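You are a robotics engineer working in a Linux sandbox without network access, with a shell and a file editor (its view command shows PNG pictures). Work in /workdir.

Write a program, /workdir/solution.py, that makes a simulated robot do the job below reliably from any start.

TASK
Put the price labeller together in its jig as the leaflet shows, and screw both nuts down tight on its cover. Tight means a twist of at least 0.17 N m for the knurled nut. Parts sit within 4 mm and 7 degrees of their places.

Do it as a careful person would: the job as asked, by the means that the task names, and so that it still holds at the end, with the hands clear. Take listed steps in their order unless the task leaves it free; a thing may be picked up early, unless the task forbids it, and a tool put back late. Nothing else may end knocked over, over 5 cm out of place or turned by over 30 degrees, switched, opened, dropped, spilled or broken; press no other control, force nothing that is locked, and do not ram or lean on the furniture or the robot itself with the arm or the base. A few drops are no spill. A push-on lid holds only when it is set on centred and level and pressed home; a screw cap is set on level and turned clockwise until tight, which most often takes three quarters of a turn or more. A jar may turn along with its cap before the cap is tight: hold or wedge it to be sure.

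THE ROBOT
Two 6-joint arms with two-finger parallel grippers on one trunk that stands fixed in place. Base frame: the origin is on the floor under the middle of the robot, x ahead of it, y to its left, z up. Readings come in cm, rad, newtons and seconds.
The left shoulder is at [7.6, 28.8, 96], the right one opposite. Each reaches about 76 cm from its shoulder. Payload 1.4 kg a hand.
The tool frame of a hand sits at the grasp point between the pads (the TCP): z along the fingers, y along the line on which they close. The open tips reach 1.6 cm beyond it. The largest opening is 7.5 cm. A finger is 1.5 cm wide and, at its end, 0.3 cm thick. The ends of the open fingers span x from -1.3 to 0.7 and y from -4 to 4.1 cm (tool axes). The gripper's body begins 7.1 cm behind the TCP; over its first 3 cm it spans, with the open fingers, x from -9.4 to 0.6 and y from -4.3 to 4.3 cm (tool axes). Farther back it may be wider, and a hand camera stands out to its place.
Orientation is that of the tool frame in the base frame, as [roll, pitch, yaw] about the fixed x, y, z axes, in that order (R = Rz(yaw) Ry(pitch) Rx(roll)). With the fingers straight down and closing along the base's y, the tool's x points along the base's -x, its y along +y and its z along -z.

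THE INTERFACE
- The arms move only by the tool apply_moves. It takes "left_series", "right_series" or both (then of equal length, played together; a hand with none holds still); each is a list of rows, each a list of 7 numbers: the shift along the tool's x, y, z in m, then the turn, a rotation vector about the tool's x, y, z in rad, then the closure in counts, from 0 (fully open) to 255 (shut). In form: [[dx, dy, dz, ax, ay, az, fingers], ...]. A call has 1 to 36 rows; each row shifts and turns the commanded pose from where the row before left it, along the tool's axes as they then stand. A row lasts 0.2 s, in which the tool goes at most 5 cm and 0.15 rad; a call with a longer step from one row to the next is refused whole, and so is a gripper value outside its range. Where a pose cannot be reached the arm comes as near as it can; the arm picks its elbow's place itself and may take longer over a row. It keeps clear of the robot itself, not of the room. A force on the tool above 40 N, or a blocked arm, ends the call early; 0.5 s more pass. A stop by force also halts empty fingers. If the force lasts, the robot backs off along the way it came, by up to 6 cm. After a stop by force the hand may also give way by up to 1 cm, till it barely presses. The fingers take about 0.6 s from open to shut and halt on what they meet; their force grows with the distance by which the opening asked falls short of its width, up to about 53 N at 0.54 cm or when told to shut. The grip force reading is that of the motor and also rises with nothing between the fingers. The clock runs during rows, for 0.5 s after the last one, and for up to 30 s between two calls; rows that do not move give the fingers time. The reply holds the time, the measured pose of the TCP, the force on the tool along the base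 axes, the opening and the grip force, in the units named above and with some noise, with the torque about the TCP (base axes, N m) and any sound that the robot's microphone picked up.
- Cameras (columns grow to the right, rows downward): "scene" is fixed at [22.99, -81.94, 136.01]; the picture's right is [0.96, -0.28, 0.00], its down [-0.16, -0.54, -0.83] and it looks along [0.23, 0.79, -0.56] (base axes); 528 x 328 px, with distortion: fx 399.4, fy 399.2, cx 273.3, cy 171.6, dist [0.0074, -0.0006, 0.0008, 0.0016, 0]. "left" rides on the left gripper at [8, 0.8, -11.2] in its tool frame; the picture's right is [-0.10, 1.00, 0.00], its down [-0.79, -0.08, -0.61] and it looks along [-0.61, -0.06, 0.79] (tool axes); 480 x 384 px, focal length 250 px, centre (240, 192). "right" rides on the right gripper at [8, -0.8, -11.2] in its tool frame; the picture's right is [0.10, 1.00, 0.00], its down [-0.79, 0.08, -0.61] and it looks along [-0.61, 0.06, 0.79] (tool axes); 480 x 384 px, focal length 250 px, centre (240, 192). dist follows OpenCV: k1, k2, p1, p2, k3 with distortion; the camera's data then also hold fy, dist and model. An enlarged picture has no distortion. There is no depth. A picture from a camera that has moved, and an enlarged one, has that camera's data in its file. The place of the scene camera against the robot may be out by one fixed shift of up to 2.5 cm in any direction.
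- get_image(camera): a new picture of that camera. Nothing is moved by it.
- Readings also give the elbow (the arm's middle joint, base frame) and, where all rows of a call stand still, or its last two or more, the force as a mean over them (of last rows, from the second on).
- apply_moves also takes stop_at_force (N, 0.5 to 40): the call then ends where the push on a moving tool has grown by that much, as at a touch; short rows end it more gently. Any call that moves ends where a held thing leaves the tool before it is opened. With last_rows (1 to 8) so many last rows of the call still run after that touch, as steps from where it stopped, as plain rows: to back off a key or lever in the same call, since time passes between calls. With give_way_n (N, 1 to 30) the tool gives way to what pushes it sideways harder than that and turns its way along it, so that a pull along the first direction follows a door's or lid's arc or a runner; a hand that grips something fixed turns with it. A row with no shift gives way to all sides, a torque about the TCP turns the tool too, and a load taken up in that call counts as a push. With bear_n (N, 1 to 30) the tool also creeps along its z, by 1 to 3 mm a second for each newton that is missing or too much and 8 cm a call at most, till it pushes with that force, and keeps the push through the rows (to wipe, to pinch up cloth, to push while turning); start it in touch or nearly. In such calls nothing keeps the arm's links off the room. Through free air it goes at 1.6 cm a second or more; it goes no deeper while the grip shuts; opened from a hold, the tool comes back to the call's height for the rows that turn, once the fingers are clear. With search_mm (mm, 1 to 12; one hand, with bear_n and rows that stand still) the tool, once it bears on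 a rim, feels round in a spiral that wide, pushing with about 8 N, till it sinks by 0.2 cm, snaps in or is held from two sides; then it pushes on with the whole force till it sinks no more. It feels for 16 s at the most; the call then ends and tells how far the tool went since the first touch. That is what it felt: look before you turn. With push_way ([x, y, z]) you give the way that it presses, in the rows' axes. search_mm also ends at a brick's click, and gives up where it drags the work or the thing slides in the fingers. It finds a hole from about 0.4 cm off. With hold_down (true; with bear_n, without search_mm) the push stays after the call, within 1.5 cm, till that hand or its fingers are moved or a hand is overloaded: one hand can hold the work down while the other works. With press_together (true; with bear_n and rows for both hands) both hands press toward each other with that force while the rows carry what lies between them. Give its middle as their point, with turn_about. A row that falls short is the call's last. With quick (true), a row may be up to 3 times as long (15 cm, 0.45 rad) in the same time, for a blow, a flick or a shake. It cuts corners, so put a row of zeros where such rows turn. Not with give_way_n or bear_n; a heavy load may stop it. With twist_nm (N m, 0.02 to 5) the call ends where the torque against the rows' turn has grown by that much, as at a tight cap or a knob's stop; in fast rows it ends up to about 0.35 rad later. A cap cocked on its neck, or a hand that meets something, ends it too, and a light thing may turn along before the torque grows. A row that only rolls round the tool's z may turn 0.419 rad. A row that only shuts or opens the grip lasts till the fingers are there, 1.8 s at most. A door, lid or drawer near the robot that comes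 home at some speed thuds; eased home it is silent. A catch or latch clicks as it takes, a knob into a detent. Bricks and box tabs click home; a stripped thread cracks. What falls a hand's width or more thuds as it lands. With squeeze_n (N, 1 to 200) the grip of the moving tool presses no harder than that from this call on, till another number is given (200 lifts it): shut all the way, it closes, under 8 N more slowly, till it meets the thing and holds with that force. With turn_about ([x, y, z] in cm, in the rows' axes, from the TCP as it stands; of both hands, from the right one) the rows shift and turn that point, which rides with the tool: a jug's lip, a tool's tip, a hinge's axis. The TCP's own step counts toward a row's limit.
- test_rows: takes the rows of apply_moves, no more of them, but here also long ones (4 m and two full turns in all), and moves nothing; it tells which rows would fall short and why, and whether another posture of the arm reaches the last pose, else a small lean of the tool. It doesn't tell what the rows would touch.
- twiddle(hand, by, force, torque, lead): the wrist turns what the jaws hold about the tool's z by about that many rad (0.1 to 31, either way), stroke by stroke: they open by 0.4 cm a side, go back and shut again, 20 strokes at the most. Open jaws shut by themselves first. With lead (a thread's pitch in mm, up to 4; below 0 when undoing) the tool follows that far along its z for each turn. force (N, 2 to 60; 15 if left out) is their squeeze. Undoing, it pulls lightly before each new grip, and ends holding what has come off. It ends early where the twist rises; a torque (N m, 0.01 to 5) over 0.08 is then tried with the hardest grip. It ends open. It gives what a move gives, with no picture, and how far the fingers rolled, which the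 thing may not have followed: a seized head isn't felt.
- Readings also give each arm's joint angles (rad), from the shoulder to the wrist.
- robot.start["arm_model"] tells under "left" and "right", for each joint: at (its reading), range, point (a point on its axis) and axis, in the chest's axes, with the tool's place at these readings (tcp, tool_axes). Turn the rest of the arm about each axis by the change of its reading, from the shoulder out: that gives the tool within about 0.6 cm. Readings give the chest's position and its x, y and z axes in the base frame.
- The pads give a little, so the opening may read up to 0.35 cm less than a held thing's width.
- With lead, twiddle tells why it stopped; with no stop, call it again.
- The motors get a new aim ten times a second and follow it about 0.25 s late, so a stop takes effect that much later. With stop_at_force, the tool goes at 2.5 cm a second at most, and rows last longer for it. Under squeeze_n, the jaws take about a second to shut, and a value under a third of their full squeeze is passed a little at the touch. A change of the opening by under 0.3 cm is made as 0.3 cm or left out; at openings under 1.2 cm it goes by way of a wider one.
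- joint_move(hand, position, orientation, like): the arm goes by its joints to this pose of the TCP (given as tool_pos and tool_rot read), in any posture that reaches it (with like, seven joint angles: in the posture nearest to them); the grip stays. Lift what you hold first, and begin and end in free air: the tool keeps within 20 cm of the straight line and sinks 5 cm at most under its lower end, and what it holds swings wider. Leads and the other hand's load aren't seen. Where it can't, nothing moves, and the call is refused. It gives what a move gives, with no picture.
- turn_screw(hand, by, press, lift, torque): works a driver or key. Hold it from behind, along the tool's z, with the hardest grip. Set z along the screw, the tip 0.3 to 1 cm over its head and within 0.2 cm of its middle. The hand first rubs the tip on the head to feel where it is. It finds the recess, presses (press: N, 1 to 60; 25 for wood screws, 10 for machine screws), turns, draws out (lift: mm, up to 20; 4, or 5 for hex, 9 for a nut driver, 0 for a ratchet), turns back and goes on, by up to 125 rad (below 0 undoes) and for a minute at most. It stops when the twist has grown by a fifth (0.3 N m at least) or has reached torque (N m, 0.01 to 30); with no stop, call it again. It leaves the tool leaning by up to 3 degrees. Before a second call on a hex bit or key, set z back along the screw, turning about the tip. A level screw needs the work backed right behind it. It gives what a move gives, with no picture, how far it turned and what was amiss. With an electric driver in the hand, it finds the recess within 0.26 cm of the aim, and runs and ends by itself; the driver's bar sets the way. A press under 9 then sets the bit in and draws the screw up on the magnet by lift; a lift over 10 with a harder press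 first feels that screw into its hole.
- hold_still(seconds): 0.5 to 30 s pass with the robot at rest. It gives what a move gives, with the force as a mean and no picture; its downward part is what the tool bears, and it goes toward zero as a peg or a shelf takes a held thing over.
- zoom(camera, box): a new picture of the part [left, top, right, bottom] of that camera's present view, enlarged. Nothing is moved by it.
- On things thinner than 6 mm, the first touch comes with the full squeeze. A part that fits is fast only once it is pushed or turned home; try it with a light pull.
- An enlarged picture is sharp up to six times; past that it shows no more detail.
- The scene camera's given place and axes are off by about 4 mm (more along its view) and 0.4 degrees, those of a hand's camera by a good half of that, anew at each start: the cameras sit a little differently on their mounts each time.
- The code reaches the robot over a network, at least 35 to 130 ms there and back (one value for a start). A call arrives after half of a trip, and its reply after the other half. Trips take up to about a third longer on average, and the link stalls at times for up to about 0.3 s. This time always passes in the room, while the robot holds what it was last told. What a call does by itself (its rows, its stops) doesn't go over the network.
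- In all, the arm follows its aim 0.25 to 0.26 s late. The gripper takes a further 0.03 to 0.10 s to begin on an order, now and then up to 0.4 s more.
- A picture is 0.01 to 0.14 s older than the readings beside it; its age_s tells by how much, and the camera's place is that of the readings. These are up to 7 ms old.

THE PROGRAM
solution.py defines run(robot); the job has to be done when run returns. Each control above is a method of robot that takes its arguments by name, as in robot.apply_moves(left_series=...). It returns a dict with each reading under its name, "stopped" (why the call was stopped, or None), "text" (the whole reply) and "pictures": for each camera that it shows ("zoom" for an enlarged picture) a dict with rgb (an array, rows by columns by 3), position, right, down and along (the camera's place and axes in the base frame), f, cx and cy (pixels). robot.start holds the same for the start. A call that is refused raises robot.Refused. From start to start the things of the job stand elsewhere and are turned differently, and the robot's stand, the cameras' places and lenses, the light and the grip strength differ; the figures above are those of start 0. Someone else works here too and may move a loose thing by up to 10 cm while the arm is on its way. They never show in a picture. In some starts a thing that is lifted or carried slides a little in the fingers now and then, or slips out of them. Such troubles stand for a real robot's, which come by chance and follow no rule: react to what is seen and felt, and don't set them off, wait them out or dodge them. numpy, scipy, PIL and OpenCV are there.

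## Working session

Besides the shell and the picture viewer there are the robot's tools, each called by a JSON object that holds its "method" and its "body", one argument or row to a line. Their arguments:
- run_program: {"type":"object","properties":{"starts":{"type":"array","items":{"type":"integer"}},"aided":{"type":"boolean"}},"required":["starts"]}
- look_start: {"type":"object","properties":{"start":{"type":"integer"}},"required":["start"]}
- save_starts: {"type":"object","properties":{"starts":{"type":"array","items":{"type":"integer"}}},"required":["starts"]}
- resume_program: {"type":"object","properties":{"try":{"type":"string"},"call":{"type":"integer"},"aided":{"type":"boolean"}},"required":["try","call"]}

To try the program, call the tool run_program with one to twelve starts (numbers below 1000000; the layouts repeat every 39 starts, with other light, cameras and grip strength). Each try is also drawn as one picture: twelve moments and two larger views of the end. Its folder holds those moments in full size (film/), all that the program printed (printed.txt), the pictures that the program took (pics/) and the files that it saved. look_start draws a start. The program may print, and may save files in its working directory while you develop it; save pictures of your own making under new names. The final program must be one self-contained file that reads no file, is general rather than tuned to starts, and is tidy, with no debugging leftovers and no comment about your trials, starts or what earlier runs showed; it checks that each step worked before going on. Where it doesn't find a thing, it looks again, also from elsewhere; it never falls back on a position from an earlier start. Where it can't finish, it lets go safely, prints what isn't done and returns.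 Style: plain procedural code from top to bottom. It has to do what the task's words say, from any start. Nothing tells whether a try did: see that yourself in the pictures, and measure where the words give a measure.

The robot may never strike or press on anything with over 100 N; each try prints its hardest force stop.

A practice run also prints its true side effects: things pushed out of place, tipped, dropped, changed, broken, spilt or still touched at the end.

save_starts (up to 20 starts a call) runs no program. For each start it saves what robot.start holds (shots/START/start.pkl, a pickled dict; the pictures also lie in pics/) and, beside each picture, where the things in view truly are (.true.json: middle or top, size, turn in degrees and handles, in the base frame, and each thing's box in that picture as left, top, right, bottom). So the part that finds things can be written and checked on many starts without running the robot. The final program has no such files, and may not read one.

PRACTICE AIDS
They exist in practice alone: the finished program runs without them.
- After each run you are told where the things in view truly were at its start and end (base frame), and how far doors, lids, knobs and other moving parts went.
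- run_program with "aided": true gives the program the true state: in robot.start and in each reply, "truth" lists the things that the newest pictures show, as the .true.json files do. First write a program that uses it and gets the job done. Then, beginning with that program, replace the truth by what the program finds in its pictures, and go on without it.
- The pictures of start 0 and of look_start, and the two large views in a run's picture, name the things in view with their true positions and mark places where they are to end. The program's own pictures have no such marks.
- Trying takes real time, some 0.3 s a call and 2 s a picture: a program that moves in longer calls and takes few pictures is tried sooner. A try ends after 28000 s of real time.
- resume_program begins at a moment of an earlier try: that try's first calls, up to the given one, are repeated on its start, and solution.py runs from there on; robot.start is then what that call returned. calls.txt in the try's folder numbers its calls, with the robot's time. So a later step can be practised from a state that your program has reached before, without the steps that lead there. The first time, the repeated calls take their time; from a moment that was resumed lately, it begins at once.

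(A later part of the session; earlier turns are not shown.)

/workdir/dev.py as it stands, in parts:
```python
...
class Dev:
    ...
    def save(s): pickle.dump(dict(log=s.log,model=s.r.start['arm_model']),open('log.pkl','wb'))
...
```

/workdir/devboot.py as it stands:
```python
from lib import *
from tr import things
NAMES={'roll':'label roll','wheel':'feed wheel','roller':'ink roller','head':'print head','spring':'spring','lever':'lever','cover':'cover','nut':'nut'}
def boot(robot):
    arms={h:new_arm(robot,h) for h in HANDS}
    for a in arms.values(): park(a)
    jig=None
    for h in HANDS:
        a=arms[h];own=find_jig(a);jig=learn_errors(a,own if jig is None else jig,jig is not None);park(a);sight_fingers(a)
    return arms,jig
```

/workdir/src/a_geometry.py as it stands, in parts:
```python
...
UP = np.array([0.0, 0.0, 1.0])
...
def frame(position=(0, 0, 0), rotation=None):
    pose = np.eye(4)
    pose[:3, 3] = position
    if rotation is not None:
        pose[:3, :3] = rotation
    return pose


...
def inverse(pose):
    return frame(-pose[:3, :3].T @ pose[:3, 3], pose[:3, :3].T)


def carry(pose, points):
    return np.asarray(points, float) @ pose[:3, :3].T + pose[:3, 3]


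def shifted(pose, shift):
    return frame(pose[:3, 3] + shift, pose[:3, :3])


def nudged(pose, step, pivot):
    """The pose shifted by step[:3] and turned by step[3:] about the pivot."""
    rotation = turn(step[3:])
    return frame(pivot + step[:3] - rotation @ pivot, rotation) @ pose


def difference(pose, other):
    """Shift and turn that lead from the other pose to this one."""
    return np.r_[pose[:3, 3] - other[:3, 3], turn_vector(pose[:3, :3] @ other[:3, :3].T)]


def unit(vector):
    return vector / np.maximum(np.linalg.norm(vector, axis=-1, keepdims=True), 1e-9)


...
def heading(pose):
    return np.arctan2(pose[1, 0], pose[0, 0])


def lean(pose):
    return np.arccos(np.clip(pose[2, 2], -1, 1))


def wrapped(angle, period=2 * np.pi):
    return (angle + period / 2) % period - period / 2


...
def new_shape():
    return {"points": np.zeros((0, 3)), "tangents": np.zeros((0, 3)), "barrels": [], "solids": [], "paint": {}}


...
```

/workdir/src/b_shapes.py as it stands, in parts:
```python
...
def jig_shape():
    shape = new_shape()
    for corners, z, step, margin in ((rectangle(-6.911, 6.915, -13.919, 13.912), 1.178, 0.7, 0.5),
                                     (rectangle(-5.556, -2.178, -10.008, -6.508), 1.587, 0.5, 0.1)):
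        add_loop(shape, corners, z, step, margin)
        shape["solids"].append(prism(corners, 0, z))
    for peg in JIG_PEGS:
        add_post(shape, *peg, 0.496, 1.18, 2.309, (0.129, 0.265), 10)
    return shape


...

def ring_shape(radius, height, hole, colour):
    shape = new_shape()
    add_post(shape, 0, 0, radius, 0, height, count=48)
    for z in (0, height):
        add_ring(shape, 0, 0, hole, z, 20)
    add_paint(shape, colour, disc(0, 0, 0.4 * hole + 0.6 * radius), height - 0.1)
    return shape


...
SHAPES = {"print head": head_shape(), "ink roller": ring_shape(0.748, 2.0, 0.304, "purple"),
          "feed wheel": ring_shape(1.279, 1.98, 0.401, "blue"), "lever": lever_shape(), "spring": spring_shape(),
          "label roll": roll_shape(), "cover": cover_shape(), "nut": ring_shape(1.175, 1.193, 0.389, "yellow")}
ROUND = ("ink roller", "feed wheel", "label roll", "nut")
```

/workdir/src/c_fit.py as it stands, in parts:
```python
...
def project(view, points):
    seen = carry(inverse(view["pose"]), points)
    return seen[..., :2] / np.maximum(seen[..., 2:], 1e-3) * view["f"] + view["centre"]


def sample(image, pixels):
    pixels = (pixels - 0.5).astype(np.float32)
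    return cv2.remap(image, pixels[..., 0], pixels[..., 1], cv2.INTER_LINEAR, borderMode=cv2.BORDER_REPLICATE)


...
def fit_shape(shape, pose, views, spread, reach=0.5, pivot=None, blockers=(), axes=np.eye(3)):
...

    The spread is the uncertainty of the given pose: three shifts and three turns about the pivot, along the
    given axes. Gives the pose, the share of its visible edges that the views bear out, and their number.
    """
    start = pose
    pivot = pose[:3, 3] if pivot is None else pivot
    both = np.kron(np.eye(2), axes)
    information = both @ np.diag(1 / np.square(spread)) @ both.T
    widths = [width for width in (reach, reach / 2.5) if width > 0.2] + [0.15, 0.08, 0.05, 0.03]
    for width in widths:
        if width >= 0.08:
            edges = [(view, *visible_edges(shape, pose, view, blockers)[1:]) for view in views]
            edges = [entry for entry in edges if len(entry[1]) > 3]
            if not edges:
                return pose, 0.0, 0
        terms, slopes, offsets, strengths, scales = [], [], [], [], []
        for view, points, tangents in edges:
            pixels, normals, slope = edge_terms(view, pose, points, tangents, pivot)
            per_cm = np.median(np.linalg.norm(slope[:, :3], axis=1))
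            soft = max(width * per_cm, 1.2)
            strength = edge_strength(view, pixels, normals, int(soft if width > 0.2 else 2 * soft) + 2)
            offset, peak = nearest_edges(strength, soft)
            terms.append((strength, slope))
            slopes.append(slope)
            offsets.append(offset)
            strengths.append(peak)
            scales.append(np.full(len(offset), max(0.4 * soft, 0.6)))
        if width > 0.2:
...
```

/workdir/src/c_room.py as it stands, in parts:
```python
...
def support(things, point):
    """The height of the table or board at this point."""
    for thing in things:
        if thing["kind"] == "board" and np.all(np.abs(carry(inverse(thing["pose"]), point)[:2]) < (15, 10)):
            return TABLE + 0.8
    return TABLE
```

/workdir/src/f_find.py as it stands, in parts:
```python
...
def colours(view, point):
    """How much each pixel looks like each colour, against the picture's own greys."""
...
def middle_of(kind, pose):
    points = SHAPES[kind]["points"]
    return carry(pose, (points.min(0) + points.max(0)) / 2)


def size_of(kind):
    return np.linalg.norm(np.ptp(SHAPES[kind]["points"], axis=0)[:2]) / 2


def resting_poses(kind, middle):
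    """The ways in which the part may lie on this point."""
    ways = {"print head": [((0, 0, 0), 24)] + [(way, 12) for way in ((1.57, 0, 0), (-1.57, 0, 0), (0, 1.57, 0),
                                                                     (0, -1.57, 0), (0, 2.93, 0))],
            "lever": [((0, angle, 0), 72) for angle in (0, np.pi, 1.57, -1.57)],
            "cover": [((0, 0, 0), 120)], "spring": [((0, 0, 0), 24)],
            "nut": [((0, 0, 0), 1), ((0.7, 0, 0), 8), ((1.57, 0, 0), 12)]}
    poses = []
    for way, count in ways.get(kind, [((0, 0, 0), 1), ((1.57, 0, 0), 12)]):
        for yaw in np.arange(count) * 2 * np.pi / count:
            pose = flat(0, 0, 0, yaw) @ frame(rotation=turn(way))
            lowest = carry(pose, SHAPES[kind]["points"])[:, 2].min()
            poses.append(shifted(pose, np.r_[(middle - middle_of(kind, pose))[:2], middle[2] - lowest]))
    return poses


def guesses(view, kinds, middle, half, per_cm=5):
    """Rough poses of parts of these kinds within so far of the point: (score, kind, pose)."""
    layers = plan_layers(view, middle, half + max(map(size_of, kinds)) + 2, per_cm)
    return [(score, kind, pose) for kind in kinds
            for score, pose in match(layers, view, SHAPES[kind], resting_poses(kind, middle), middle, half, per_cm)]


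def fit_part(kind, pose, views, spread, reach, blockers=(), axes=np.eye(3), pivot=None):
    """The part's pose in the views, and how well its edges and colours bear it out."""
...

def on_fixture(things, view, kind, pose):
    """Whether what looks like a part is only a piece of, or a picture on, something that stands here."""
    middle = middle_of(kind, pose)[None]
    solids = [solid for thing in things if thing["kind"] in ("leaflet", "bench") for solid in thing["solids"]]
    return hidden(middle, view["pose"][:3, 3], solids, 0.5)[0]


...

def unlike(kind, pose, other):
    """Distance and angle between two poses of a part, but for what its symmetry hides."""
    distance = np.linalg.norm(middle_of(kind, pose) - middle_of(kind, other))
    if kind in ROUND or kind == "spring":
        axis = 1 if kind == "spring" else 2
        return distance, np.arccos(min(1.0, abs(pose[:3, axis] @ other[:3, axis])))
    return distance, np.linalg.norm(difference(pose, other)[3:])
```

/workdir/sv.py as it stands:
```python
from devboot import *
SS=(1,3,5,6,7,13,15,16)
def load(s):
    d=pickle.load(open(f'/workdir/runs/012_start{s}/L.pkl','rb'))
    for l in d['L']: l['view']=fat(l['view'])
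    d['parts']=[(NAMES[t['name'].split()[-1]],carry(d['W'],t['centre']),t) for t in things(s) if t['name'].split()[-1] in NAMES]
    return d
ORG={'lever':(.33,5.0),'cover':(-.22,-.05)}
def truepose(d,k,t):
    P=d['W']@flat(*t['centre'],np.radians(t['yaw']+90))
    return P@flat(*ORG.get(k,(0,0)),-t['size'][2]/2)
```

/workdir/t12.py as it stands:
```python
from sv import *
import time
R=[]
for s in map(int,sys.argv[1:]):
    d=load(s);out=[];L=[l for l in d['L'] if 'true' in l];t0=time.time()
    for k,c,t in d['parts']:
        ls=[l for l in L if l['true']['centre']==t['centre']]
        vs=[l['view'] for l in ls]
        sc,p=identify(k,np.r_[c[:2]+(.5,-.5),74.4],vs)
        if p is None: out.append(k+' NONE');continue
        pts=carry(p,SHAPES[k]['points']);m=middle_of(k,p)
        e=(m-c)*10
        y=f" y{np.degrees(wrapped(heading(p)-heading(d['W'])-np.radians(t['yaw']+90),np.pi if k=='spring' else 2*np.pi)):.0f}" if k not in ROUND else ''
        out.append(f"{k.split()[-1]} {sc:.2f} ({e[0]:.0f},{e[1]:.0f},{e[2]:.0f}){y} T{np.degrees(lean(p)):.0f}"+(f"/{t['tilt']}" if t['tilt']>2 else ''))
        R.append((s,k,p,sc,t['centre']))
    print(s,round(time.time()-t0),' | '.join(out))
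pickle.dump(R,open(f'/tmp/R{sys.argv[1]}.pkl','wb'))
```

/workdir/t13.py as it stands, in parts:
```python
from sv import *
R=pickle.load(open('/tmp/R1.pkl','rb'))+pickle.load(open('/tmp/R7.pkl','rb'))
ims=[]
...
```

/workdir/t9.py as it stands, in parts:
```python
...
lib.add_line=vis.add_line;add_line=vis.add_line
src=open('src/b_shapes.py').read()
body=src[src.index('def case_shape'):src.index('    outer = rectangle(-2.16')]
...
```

View /tmp/a.png

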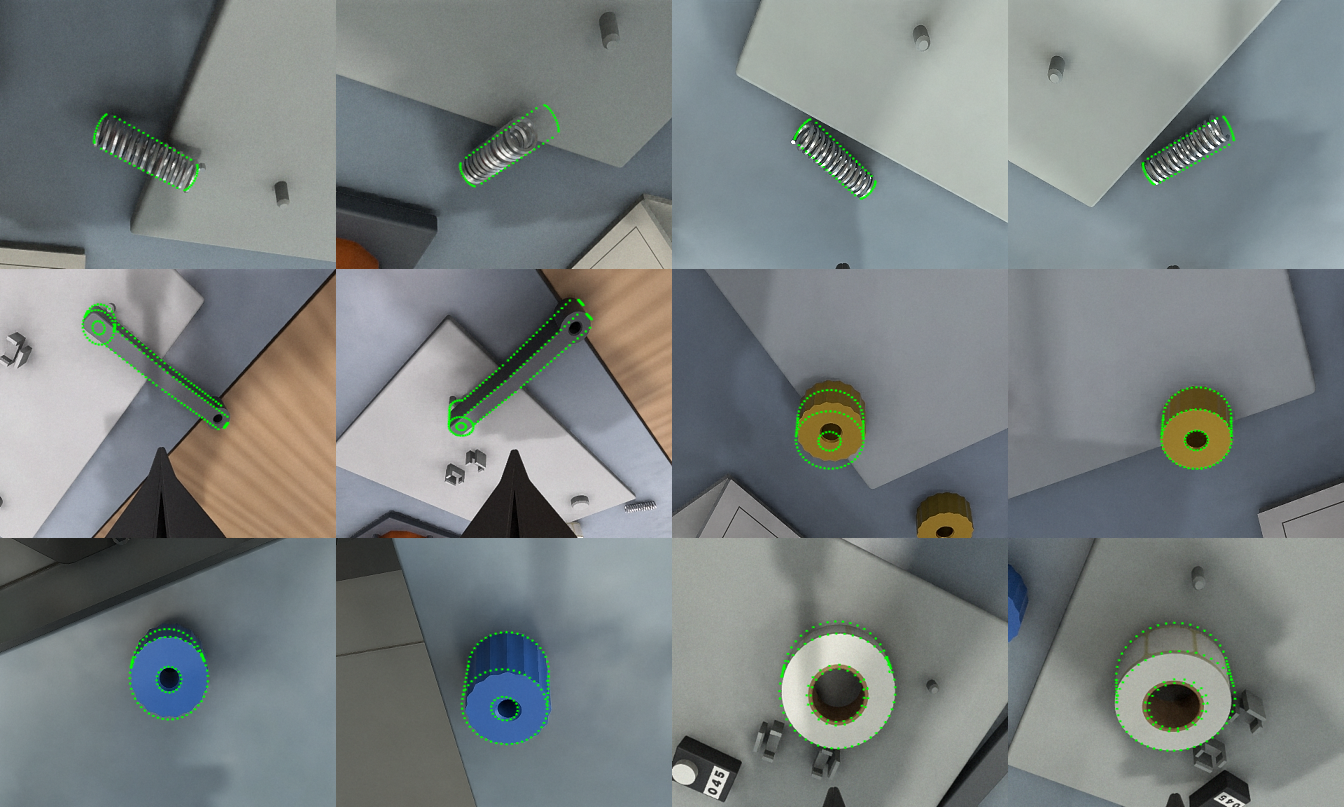

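```bash
cd /workdir; cat > t14.py <<'EOF'
from sv import *
from PIL import Image
ims=[]
for s in SS:
    d=load(s)
    for l in d['L']:
        if l['tag']=='spring':
            v=l['view'];c=colours(v,l['c'])['coil'];u=project(v,l['c']).astype(int)
            sl=np.s_[max(0,u[1]-100):max(0,u[1]-100)+200,max(0,u[0]-100):max(0,u[0]-100)+200]
            ims.append(cv2.resize(np.vstack([v['rgb'][sl],np.dstack([c[sl]*255]*3).astype(np.uint8)]),(170,340)))
Image.fromarray(np.vstack([np.hstack(ims[i:i+8]) for i in range(0,16,8)])).save('/tmp/a.png')
EOF
python t14.py
```

```text
(no output)
```

View /tmp/a.png

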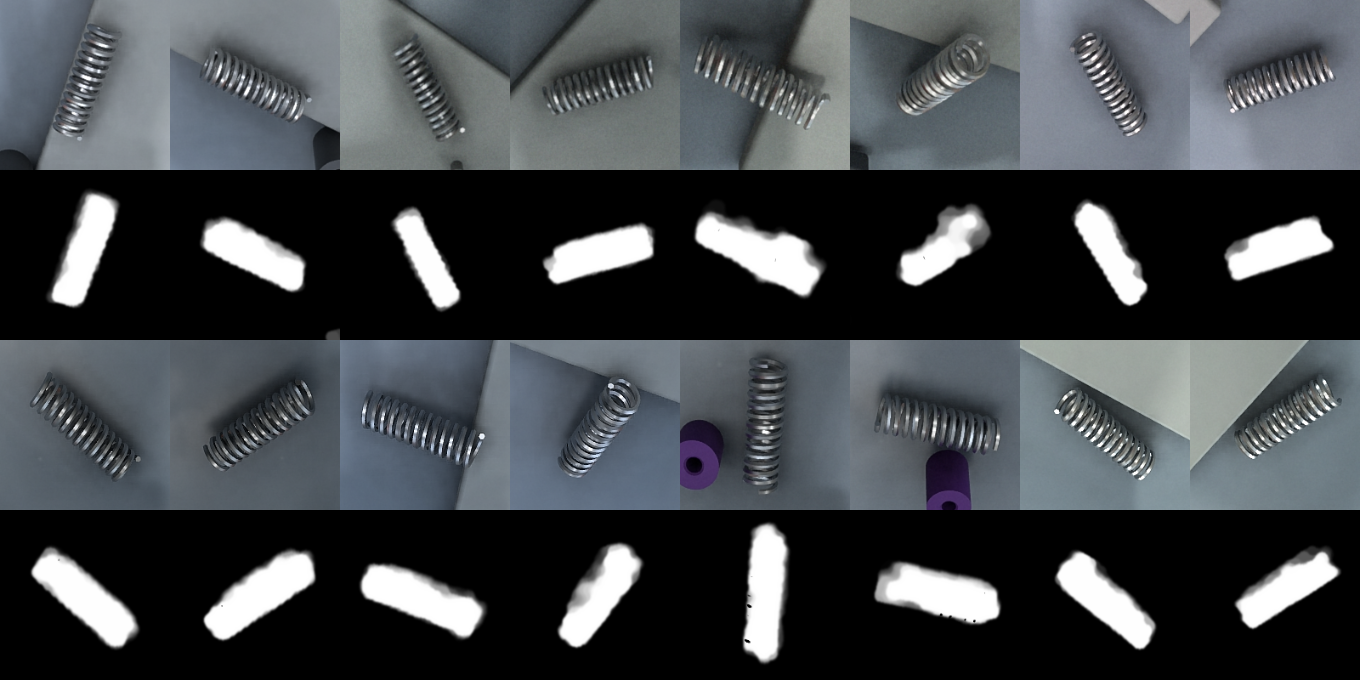

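```bash
cd /workdir; python - <<'EOF'
def sub(f,a,b,n=1):
    s=open(f).read(); assert a in s,(f,a); open(f,'w').write(s.replace(a,b,n))
sub('src/a_geometry.py','''"solids": [], "paint": {}}''','''"solids": [], "paint": {},
            "rough": 0.03}''')
sub('src/c_fit.py','+ [0.15, 0.08, 0.05, 0.03]','+ [0.15, 0.1, 0.05, 0.03]')
sub('src/c_fit.py','soft = max(width * per_cm, 1.2)','soft = max(max(width, shape["rough"]) * per_cm, 1.2)')
sub('src/c_fit.py','if width >= 0.08:','if width >= 0.1:')
sub('src/b_shapes.py','''def ring_shape(radius, height, hole, colour):
    shape = new_shape()
''','''def ring_shape(radius, height, hole, colour, rough=0.03):
    shape = dict(new_shape(), rough=rough)
''')
sub('src/b_shapes.py','0.401, "blue")','0.401, "blue", 0.06)')
sub('src/b_shapes.py','0.389, "yellow")','0.389, "yellow", 0.06)')
sub('src/b_shapes.py','''    shape = new_shape()
    shape["rod"] = (0.56, 1.93, 0.6)
''','''    shape = dict(new_shape(), rod=(0.56, 1.93, 0.6), rough=0.12)
''')
s=open('src/f_find.py').read()
s=s.replace('''"spring": [((0, 0, 0), 24)],''','''"spring": [((0, 0, 0), 24), ((0.3, 0, 0), 24)],''')
a=s.index('def on_fixture')
s=s[:a]+'''def unlike(kind, pose, other):
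    """Distance and angle between two poses of a part, but for what its symmetry hides."""
    distance = np.linalg.norm(middle_of(kind, pose) - middle_of(kind, other))
    if kind in ROUND or kind == "spring":
        axis = 1 if kind == "spring" else 2
        return distance, np.arccos(min(1.0, abs(pose[:3, axis] @ other[:3, axis])))
    return distance, np.linalg.norm(difference(pose, other)[3:])


def spun(kind, vector):
    """A turn of a part about its middle, in its own frame."""
    return nudged(np.eye(4), np.r_[0, 0, 0, vector], middle_of(kind, np.eye(4)))


def upright(kind, pose):
    """Of the poses that a part's symmetry makes alike, the most upright one."""
    if kind == "spring":
        return pose @ spun(kind, (0, np.arctan2(pose[2, 0], pose[2, 2]), 0))
    if kind in ROUND:
        pose = pose @ spun(kind, (np.pi * (pose[2, 2] < 0), 0, 0))
        return pose @ spun(kind, (0, 0, np.arctan2(pose[2, 1], pose[2, 0])))
    return pose


def identify(kind, foot, views, blockers=()):
    """The best pose of the part near this point in views from two sides, and its score."""
    found = [entry for view in views for entry in guesses(view, [kind], foot, 2.5, 8 if size_of(kind) < 5 else 4)]
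    starts = []
    for _, _, pose in sorted(found, key=lambda entry: -entry[0]):
        if len(starts) < 5 and all(np.any(np.array(unlike(kind, pose, other)) > (0.5, 0.28)) for other in starts):
            starts.append(pose)
    tilt = min(0.15, 0.7 / size_of(kind))
    fits = [refine(kind, pose, views, tilt, blockers) for pose in starts]
    best = max(fits, key=lambda entry: entry[0], default=(0.0, None))
    if kind == "lever" and fits:
        along = unit(np.array([0.1, 1, 0]))
        alike = [best[1] @ spun(kind, np.pi * ends * UP) @ spun(kind, roll * along) for ends in (0, 1) for roll in (0, np.pi)]
        best = max([best] + [refine(kind, pose, views, tilt, blockers) for pose in alike], key=lambda entry: entry[0])
    return best


def refine(kind, pose, views, tilt, blockers):
    """Fit a rough pose to the views together, then to each alone, and meet the lines of sight. Gives score and pose."""
    pose = fit_part(kind, pose, views, [0.3, 0.3, 0.4, tilt, tilt, tilt], 0.7, blockers)[0]
    singles = [fit_part(kind, pose, [view], np.repeat([0.2, tilt / 2], 3), 0.45, blockers) for view in views]
    middle, weights, pulls = middle_of(kind, pose), np.zeros((3, 3)), np.zeros(3)
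    for view, (single, _) in zip(views, singles):
        sight = unit(middle - view["pose"][:3, 3])
        weight = np.eye(3) - 0.9 * np.outer(sight, sight)
        weights, pulls = weights + weight, pulls + weight @ (middle_of(kind, single) - middle)
    spin = np.mean([difference(single, pose)[3:] for single, _ in singles], axis=0)
    pose = nudged(pose, np.r_[np.linalg.solve(weights, pulls), spin], middle)
    return np.mean([score for _, score in singles]), upright(kind, pose)


def rested(things, kind, pose):
    """The pose made level and set on the table or board, where it nearly is."""
    axis = np.argmax(np.abs(pose[2, :3]))
    skew = np.cross(pose[:3, axis] * np.sign(pose[2, axis]), UP)
    if np.linalg.norm(skew) < min(0.09, 0.25 / size_of(kind)):
        pose = nudged(pose, np.r_[0, 0, 0, skew], middle_of(kind, pose))
    points = carry(pose, SHAPES[kind]["points"])
    lowest = points[:, 2].min()
    drop = lowest - support(things, points[points[:, 2] < lowest + 0.1].mean(0))
    return shifted(pose, -drop * UP) if abs(drop) < 0.6 else pose
'''
open('src/f_find.py','w').write(s)
EOF
sed -i "s/        pts=carry(p,SHAPES\[k\]\['points'\]);/        /" t12.py
export OMP_NUM_THREADS=1 OPENBLAS_NUM_THREADS=1; python t12.py 1 3 5 6 > /tmp/o1 & python t12.py 7 13 15 16 > /tmp/o2; wait; cat /tmp/o1 /tmp/o2
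cat > t15.py <<'EOF'
from sv import *
for s in map(int,sys.argv[1:]):
    d=load(s);out={};L=[l for l in d['L'] if 'true' in l]
    for k,c,t in d['parts']:
        vs=[l['view'] for l in L if l['true']['centre']==t['centre']]
        for kk in SHAPES:
            if kk==k: continue
            sc,p=identify(kk,np.r_[c[:2],74.4],vs)
            if p is None or min(np.linalg.norm((middle_of(kk,p)-cc)[:2]) for k3,cc,_ in d['parts'] if k3==kk)<3: continue
            out[kk]=max(out.get(kk,(0,'')),(round(float(sc),2),k))
    print(s,out)
EOF
python t15.py 1 3 5 6 > /tmp/o1 & python t15.py 7 13 15 16 > /tmp/o2; wait; cat /tmp/o1 /tmp/o2
```

```text
1 5 wheel 0.94 (-1,1,0) T1 | roller 0.98 (3,0,-4) T0 | nut 1.00 (2,1,-3) T1 | nut 0.99 (6,1,-2) T1 | roll 0.95 (-1,2,1) T1 | cover 0.90 (2,-3,-1) y-0 T0 | head 0.92 (-0,-0,-1) y0 T0 | spring 0.90 (0,-1,-1) y-5 T15 | lever 0.84 (-1,1,1) y-0 T2
3 5 wheel 0.99 (0,1,-2) T1 | roller 0.88 (1,-1,-1) T1 | nut 0.95 (0,-2,1) T43/42 | nut 0.98 (-1,-0,2) T0 | roll 0.91 (1,-1,-1) T0 | cover 0.87 (2,-1,-2) y-0 T0 | head 0.79 (0,1,2) y-0 T0 | spring 0.73 (2,2,-0) y-0 T4 | lever 0.95 (1,2,0) y0 T1
5 5 wheel 0.93 (1,3,2) T1 | roller 0.90 (-1,-1,-0) T0 | nut 0.99 (0,-1,-0) T0 | nut 0.57 (-1,3,-1) T1 | roll 0.91 (1,3,2) T0 | cover 0.93 (2,-1,-2) y0 T0 | head 0.82 (1,1,0) y-0 T1 | spring 0.78 (2,-0,-2) y3 T22/19 | lever 0.81 (1,5,3) y89 T90/90
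6 5 wheel 0.95 (-1,-1,0) T0 | roller 0.90 (2,0,-2) T0 | nut 0.98 (0,-1,1) T0 | nut 0.99 (2,-1,-0) T0 | roll 0.91 (-0,2,-0) T11/11 | cover 0.92 (1,-1,-0) y-0 T0 | head 0.92 (-1,1,1) y0 T0 | spring 0.74 (-0,3,-1) y-3 T8/159 | lever 0.92 (-1,1,-0) y0 T6/7
7 5 wheel 0.95 (2,2,2) T0 | roller 0.93 (1,-1,0) T0 | nut 0.99 (-1,-1,1) T0 | nut 0.99 (2,0,-1) T1 | roll 0.94 (2,1,-0) T9/9 | cover 0.88 (2,-1,-1) y-0 T0 | head 0.90 (2,-0,0) y0 T0 | spring 0.75 (0,2,4) y6 T11 | lever 0.87 (2,2,1) y-1 T5/7
13 5 wheel 0.97 (2,-1,-2) T0 | roller 0.90 (2,3,2) T1 | nut 0.99 (0,-1,1) T0 | nut 0.99 (0,1,2) T0 | roll 0.94 (2,3,2) T12/13 | cover 0.86 (3,-2,-1) y0 T1 | head 0.94 (3,1,-1) y-1 T1 | spring 0.88 (1,-0,1) y0 T13/13 | lever 0.85 (1,2,0) y-0 T1
15 5 wheel 0.97 (0,-1,-0) T0 | roller 0.91 (1,0,0) T0 | nut 0.98 (2,-2,1) T1 | nut 1.00 (-0,-1,2) T1 | roll 0.84 (3,2,-2) T0 | cover 0.92 (2,-3,-1) y0 T0 | head 0.91 (0,1,1) y-0 T0 | spring 0.74 (1,-0,-0) y-1 T0/86 | lever 0.92 (0,1,-0) y-0 T0
16 5 wheel 0.94 (-3,-1,-0) T1 | roller 0.90 (-1,4,2) T1 | nut 0.88 (-3,-1,-0) T6 | nut 0.95 (0,-2,0) T1 | roll 0.90 (5,7,2) T0 | cover 0.87 (-1,-3,-2) y0 T1 | head 0.92 (0,3,0) y-0 T0 | spring 0.82 (2,2,-1) y10 T18 | lever 0.84 (-2,4,1) y-0 T1
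1 {'print head': (0.31, 'lever'), 'lever': (0.47, 'feed wheel'), 'label roll': (0.08, 'cover'), 'spring': (0.43, 'print head'), 'cover': (0.06, 'lever')}
3 {'lever': (0.34, 'nut'), 'print head': (0.23, 'spring'), 'label roll': (0.18, 'nut'), 'spring': (0.24, 'print head')}
5 {'print head': (0.41, 'lever'), 'lever': (0.45, 'spring'), 'label roll': (0.1, 'cover'), 'nut': (0.05, 'label roll'), 'spring': (0.3, 'print head'), 'cover': (0.02, 'spring')}
6 {'print head': (0.44, 'lever'), 'lever': (0.31, 'print head'), 'cover': (0.04, 'ink roller'), 'label roll': (0.1, 'nut'), 'spring': (0.26, 'print head')}
7 {'print head': (0.24, 'lever'), 'lever': (0.23, 'spring'), 'label roll': (0.04, 'nut'), 'nut': (0.0, 'label roll'), 'spring': (0.55, 'print head')}
13 {'print head': (0.23, 'feed wheel'), 'lever': (0.3, 'spring'), 'cover': (0.11, 'feed wheel'), 'label roll': (0.11, 'nut'), 'spring': (0.24, 'print head')}
15 {'lever': (0.26, 'print head'), 'print head': (0.14, 'ink roller'), 'label roll': (0.16, 'nut'), 'cover': (0.09, 'nut'), 'nut': (0.13, 'label roll'), 'spring': (0.44, 'print head')}
16 {'print head': (0.21, 'lever'), 'lever': (0.59, 'spring'), 'label roll': (0.17, 'nut'), 'cover': (0.05, 'nut'), 'nut': (0.19, 'label roll'), 'spring': (0.53, 'print head')}
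```

```bash
cd /workdir; python - <<'EOF'
s=open('src/f_find.py').read()
a=s.index('def refine(');b=s.index('def rested')
s=s[:a]+'''def refine(kind, pose, views, tilt, blockers):
    """Fit a rough pose to views whose places disagree a little, and meet the lines of sight. Gives score and pose."""
    pose, score = fit_part(kind, pose, views, [0.3, 0.3, 0.4, tilt, tilt, tilt], 0.7, blockers)
    for reach in (0.45, 0.2):
        middle, weights, pulls, agreed = middle_of(kind, pose), np.zeros((3, 3)), np.zeros(3), []
        for view in views:
            sight = unit(middle - view["pose"][:3, 3])
            weight = np.eye(3) - 0.9 * np.outer(sight, sight)
            single = fit_part(kind, pose, [view], [0.08, 0.2, 0.2, tilt / 8, tilt / 8, tilt / 8], reach, blockers,
                              np.linalg.eigh(weight)[1])[0]
            shift = middle_of(kind, single) - middle
            weights, pulls = weights + weight, pulls + weight @ shift
            agreed.append(dict(view, pose=shifted(view["pose"], -shift)))
        pose, score = fit_part(kind, pose, agreed, [0.05, 0.05, 0.05, tilt, tilt, tilt], reach, blockers)
        pose = shifted(pose, np.linalg.solve(weights, pulls))
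    return score, upright(kind, pose)


'''+s[b:]
open('src/f_find.py','w').write(s)
EOF
export OMP_NUM_THREADS=1 OPENBLAS_NUM_THREADS=1; python t12.py 1 3 5 6 > /tmp/o1 & python t12.py 7 13 15 16 > /tmp/o2; wait; cat /tmp/o1 /tmp/o2
```

```text
1 7 wheel 0.91 (-1,1,1) T1 | roller 0.81 (3,-0,-4) T1 | nut 0.99 (3,1,-3) T1 | nut 0.98 (7,1,-3) T1 | roll 0.94 (-1,2,1) T1 | cover 0.90 (2,-3,-1) y-0 T0 | head 0.91 (-0,-0,-1) y0 T0 | spring 0.70 (1,-1,1) y-0 T5 | lever 0.81 (-0,1,2) y-0 T1
3 7 wheel 0.98 (0,1,-2) T1 | roller 0.90 (1,-1,-1) T1 | nut 0.95 (0,-2,1) T43/42 | nut 0.97 (-1,-0,3) T1 | roll 0.93 (1,-1,-1) T0 | cover 0.87 (2,-1,-2) y-0 T0 | head 0.65 (0,1,2) y-0 T2 | spring 0.75 (1,1,-2) y0 T4 | lever 0.92 (1,3,-0) y0 T1
5 7 wheel 0.71 (1,3,2) T2 | roller 0.90 (-1,-1,0) T1 | nut 0.99 (0,-1,-0) T0 | nut 0.97 (2,0,-3) T0 | roll 0.67 (0,3,2) T1 | cover 0.93 (2,-1,-2) y0 T0 | head 0.79 (1,1,1) y-0 T1 | spring 0.81 (2,-0,-2) y3 T22/19 | lever 0.77 (1,5,4) y90 T90/90
6 7 wheel 0.94 (-1,-1,0) T0 | roller 0.90 (2,0,-2) T0 | nut 0.98 (0,-1,1) T0 | nut 1.00 (2,-1,0) T0 | roll 0.91 (-0,2,-0) T11/11 | cover 0.91 (1,-1,-0) y-0 T0 | head 0.89 (-2,1,-4) y-180 T177 | spring 0.73 (-0,3,-1) y-2 T10/159 | lever 0.93 (-1,1,0) y0 T6/7
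7 7 wheel 0.89 (1,2,2) T0 | roller 0.94 (1,-1,0) T0 | nut 0.99 (-1,-1,1) T0 | nut 0.99 (2,0,-1) T1 | roll 0.80 (3,1,-1) T9/9 | cover 0.88 (2,-1,-1) y-0 T0 | head 0.91 (2,-0,0) y0 T0 | spring 0.76 (0,2,3) y7 T10 | lever 0.79 (2,2,1) y-1 T7/7
13 7 wheel 0.95 (2,-1,-2) T0 | roller 0.91 (2,3,2) T1 | nut 1.00 (0,-1,1) T0 | nut 0.97 (-0,1,2) T0 | roll 0.91 (2,3,3) T12/13 | cover 0.86 (3,-2,-1) y-0 T1 | head 0.92 (3,1,-1) y-1 T1 | spring 0.88 (1,-0,1) y-1 T12/13 | lever 0.83 (1,2,0) y-0 T2
15 7 wheel 0.96 (0,-1,0) T0 | roller 0.90 (1,0,1) T0 | nut 0.98 (2,-2,1) T1 | nut 0.95 (-0,-1,2) T1 | roll 0.80 (4,2,-3) T0 | cover 0.92 (2,-3,-1) y0 T1 | head 0.79 (-0,1,2) y0 T1 | spring 0.73 (1,-0,-0) y-1 T1/86 | lever 0.88 (0,1,0) y0 T1
16 7 wheel 0.96 (-3,-1,-0) T1 | roller 0.87 (-2,4,2) T1 | nut 0.97 (-3,-0,-0) T0 | nut 0.95 (0,-2,0) T0 | roll 0.91 (5,7,2) T0 | cover 0.88 (-1,-3,-2) y0 T1 | head 0.91 (0,3,-0) y-0 T0 | spring 0.84 (2,2,-0) y10 T19 | lever 0.86 (-2,4,1) y-0 T0
```

```bash
cd /workdir; cat > t14.py <<'EOF'
from sv import *
from PIL import Image
ims=[]
for s in (16,7,13):
    d=load(s)
    for l in d['L']:
        if l['tag']=='spring':
            v=l['view'];u=project(v,l['c']).astype(int)
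            sl=np.s_[max(0,u[1]-85):max(0,u[1]-85)+170,max(0,u[0]-85):max(0,u[0]-85)+170]
            ims.append(cv2.resize(v['rgb'][sl],(400,400),interpolation=cv2.INTER_CUBIC))
Image.fromarray(np.vstack([np.hstack(ims[i:i+3]) for i in range(0,6,3)])).save('/tmp/a.png')
EOF
python t14.py
```

```text
(no output)
```

View /tmp/a.png

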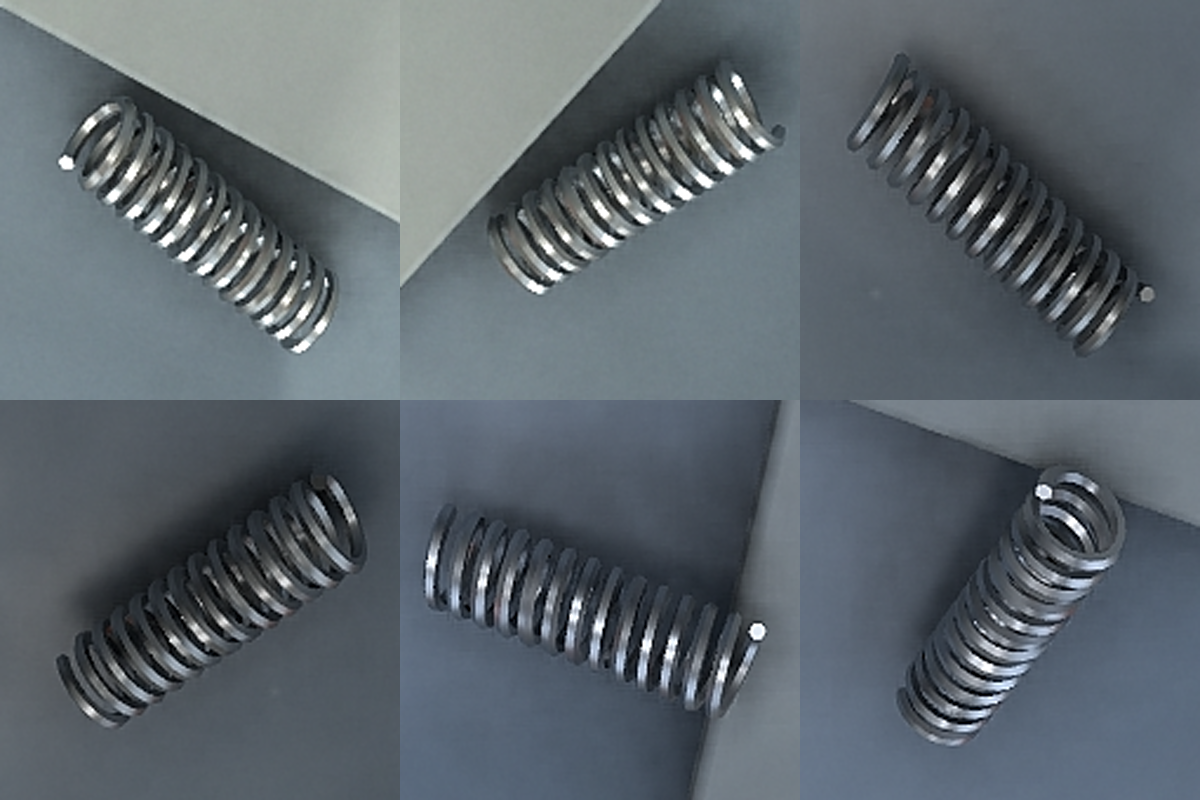

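```bash
cd /workdir; cat > t16.py <<'EOF'
from sv import *
import time
R=pickle.load(open('/tmp/R1.pkl','rb'))+pickle.load(open('/tmp/R7.pkl','rb'))
def repeat(poses,view,P):
    eye=carry(inverse(poses[len(poses)//2]),view['pose'][:3,3])
    angle,y=np.meshgrid(np.arctan2(eye[2]-.6,eye[0])+np.linspace(-.9,.9,7),(np.arange(60)-29.5)*P/6,indexing='ij')
    grid=np.c_[.5*np.cos(angle.ravel()),y.ravel(),.6+.5*np.sin(angle.ravel())]
    pts=np.array([carry(p,grid) for p in poses])
    light=sample(np.log(view['smooth'].mean(2)+25),project(view,pts)).reshape(len(poses),7,10,6)
    light=light-light.mean(3,keepdims=True)
    return (light.mean(2)**2).mean((1,2))/((light**2).mean((1,2,3))+1e-4)
for s in SS:
    d=load(s);r=[r for r in R if r[0]==s and r[1]=='spring'][0];p=r[2]
    ls=[l for l in d['L'] if l['tag']=='spring'];t=ls[0]['true'];vs=[l['view'] for l in ls];o=[]
    for P in (.312,.316,.32,.324,.328):
        poses=[p@spun('spring',(a,0,b)) for a in np.arange(-.45,.451,.02) for b in np.arange(-.24,.241,.02)]
        sc=sum(repeat(poses,v,P) for v in vs);q=upright('spring',poses[sc.argmax()])
        o.append(f"{sc.max()/2:.2f} y{np.degrees(wrapped(heading(q)-heading(d['W'])-np.radians(t['yaw']+90),np.pi)):.0f} T{np.degrees(lean(q)):.0f}")
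    print(s,t['tilt'],t['size'],' | '.join(o))
EOF
time python t16.py
```

```text
1 0 [4.0, 1.2, 1.2] 0.67 y-4 T7 | 0.67 y-3 T9 | 0.66 y-4 T11 | 0.65 y-4 T12 | 0.63 y-5 T12
3 0 [4.0, 1.2, 1.2] 0.50 y-14 T9 | 0.44 y-1 T11 | 0.45 y-1 T12 | 0.45 y-1 T14 | 0.44 y-1 T15
5 19 [4.0, 1.2, 1.2] 0.38 y2 T20 | 0.33 y2 T20 | 0.30 y9 T41 | 0.30 y16 T40 | 0.31 y20 T41
6 159 [4.0, 1.2, 1.2] 0.54 y-11 T2 | 0.50 y-14 T2 | 0.48 y-2 T8 | 0.49 y-2 T9 | 0.48 y-2 T10
7 0 [4.0, 1.2, 1.2] 0.43 y-7 T12 | 0.41 y-7 T13 | 0.39 y-7 T15 | 0.37 y11 T12 | 0.36 y13 T13
13 13 [4.0, 1.2, 1.2] 0.42 y-12 T16 | 0.41 y6 T28 | 0.41 y7 T29 | 0.40 y7 T32 | 0.41 y9 T33
15 86 [4.0, 1.2, 1.2] 0.62 y-3 T7 | 0.59 y-8 T7 | 0.57 y-8 T9 | 0.55 y-11 T9 | 0.54 y-11 T11
16 0 [4.0, 1.2, 1.2] 0.40 y1 T7 | 0.40 y4 T8 | 0.40 y5 T9 | 0.39 y5 T10 | 0.39 y8 T12
real	0m4.039s
user	0m4.020s
sys	0m0.284s
```

```bash
cd /workdir; sed -i 's/for P in (.312,.316,.32,.324,.328)/for P in (.29,.296,.3,.304,.308)/' t16.py; python t16.py
```

```text
1 0 [4.0, 1.2, 1.2] 0.69 y-0 T2 | 0.69 y-0 T1 | 0.69 y-1 T3 | 0.69 y-1 T5 | 0.68 y-3 T6
3 0 [4.0, 1.2, 1.2] 0.80 y0 T1 | 0.77 y-2 T0 | 0.69 y-7 T0 | 0.64 y-12 T3 | 0.58 y-13 T1
5 19 [4.0, 1.2, 1.2] 0.48 y-1 T18 | 0.50 y-1 T19 | 0.49 y1 T19 | 0.46 y1 T19 | 0.43 y1 T20
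6 159 [4.0, 1.2, 1.2] 0.79 y1 T1 | 0.77 y-1 T1 | 0.69 y-2 T2 | 0.63 y-9 T1 | 0.58 y-10 T1
7 0 [4.0, 1.2, 1.2] 0.72 y-3 T2 | 0.64 y-7 T2 | 0.56 y-7 T3 | 0.46 y-7 T4 | 0.44 y-7 T11
13 13 [4.0, 1.2, 1.2] 0.69 y-1 T12 | 0.63 y-3 T14 | 0.57 y-3 T15 | 0.50 y-5 T15 | 0.46 y-10 T16
15 86 [4.0, 1.2, 1.2] 0.70 y0 T5 | 0.71 y-1 T1 | 0.70 y-2 T0 | 0.68 y-2 T3 | 0.65 y-4 T4
16 0 [4.0, 1.2, 1.2] 0.71 y2 T1 | 0.73 y-0 T1 | 0.68 y-3 T0 | 0.59 y-4 T1 | 0.48 y-4 T3
```

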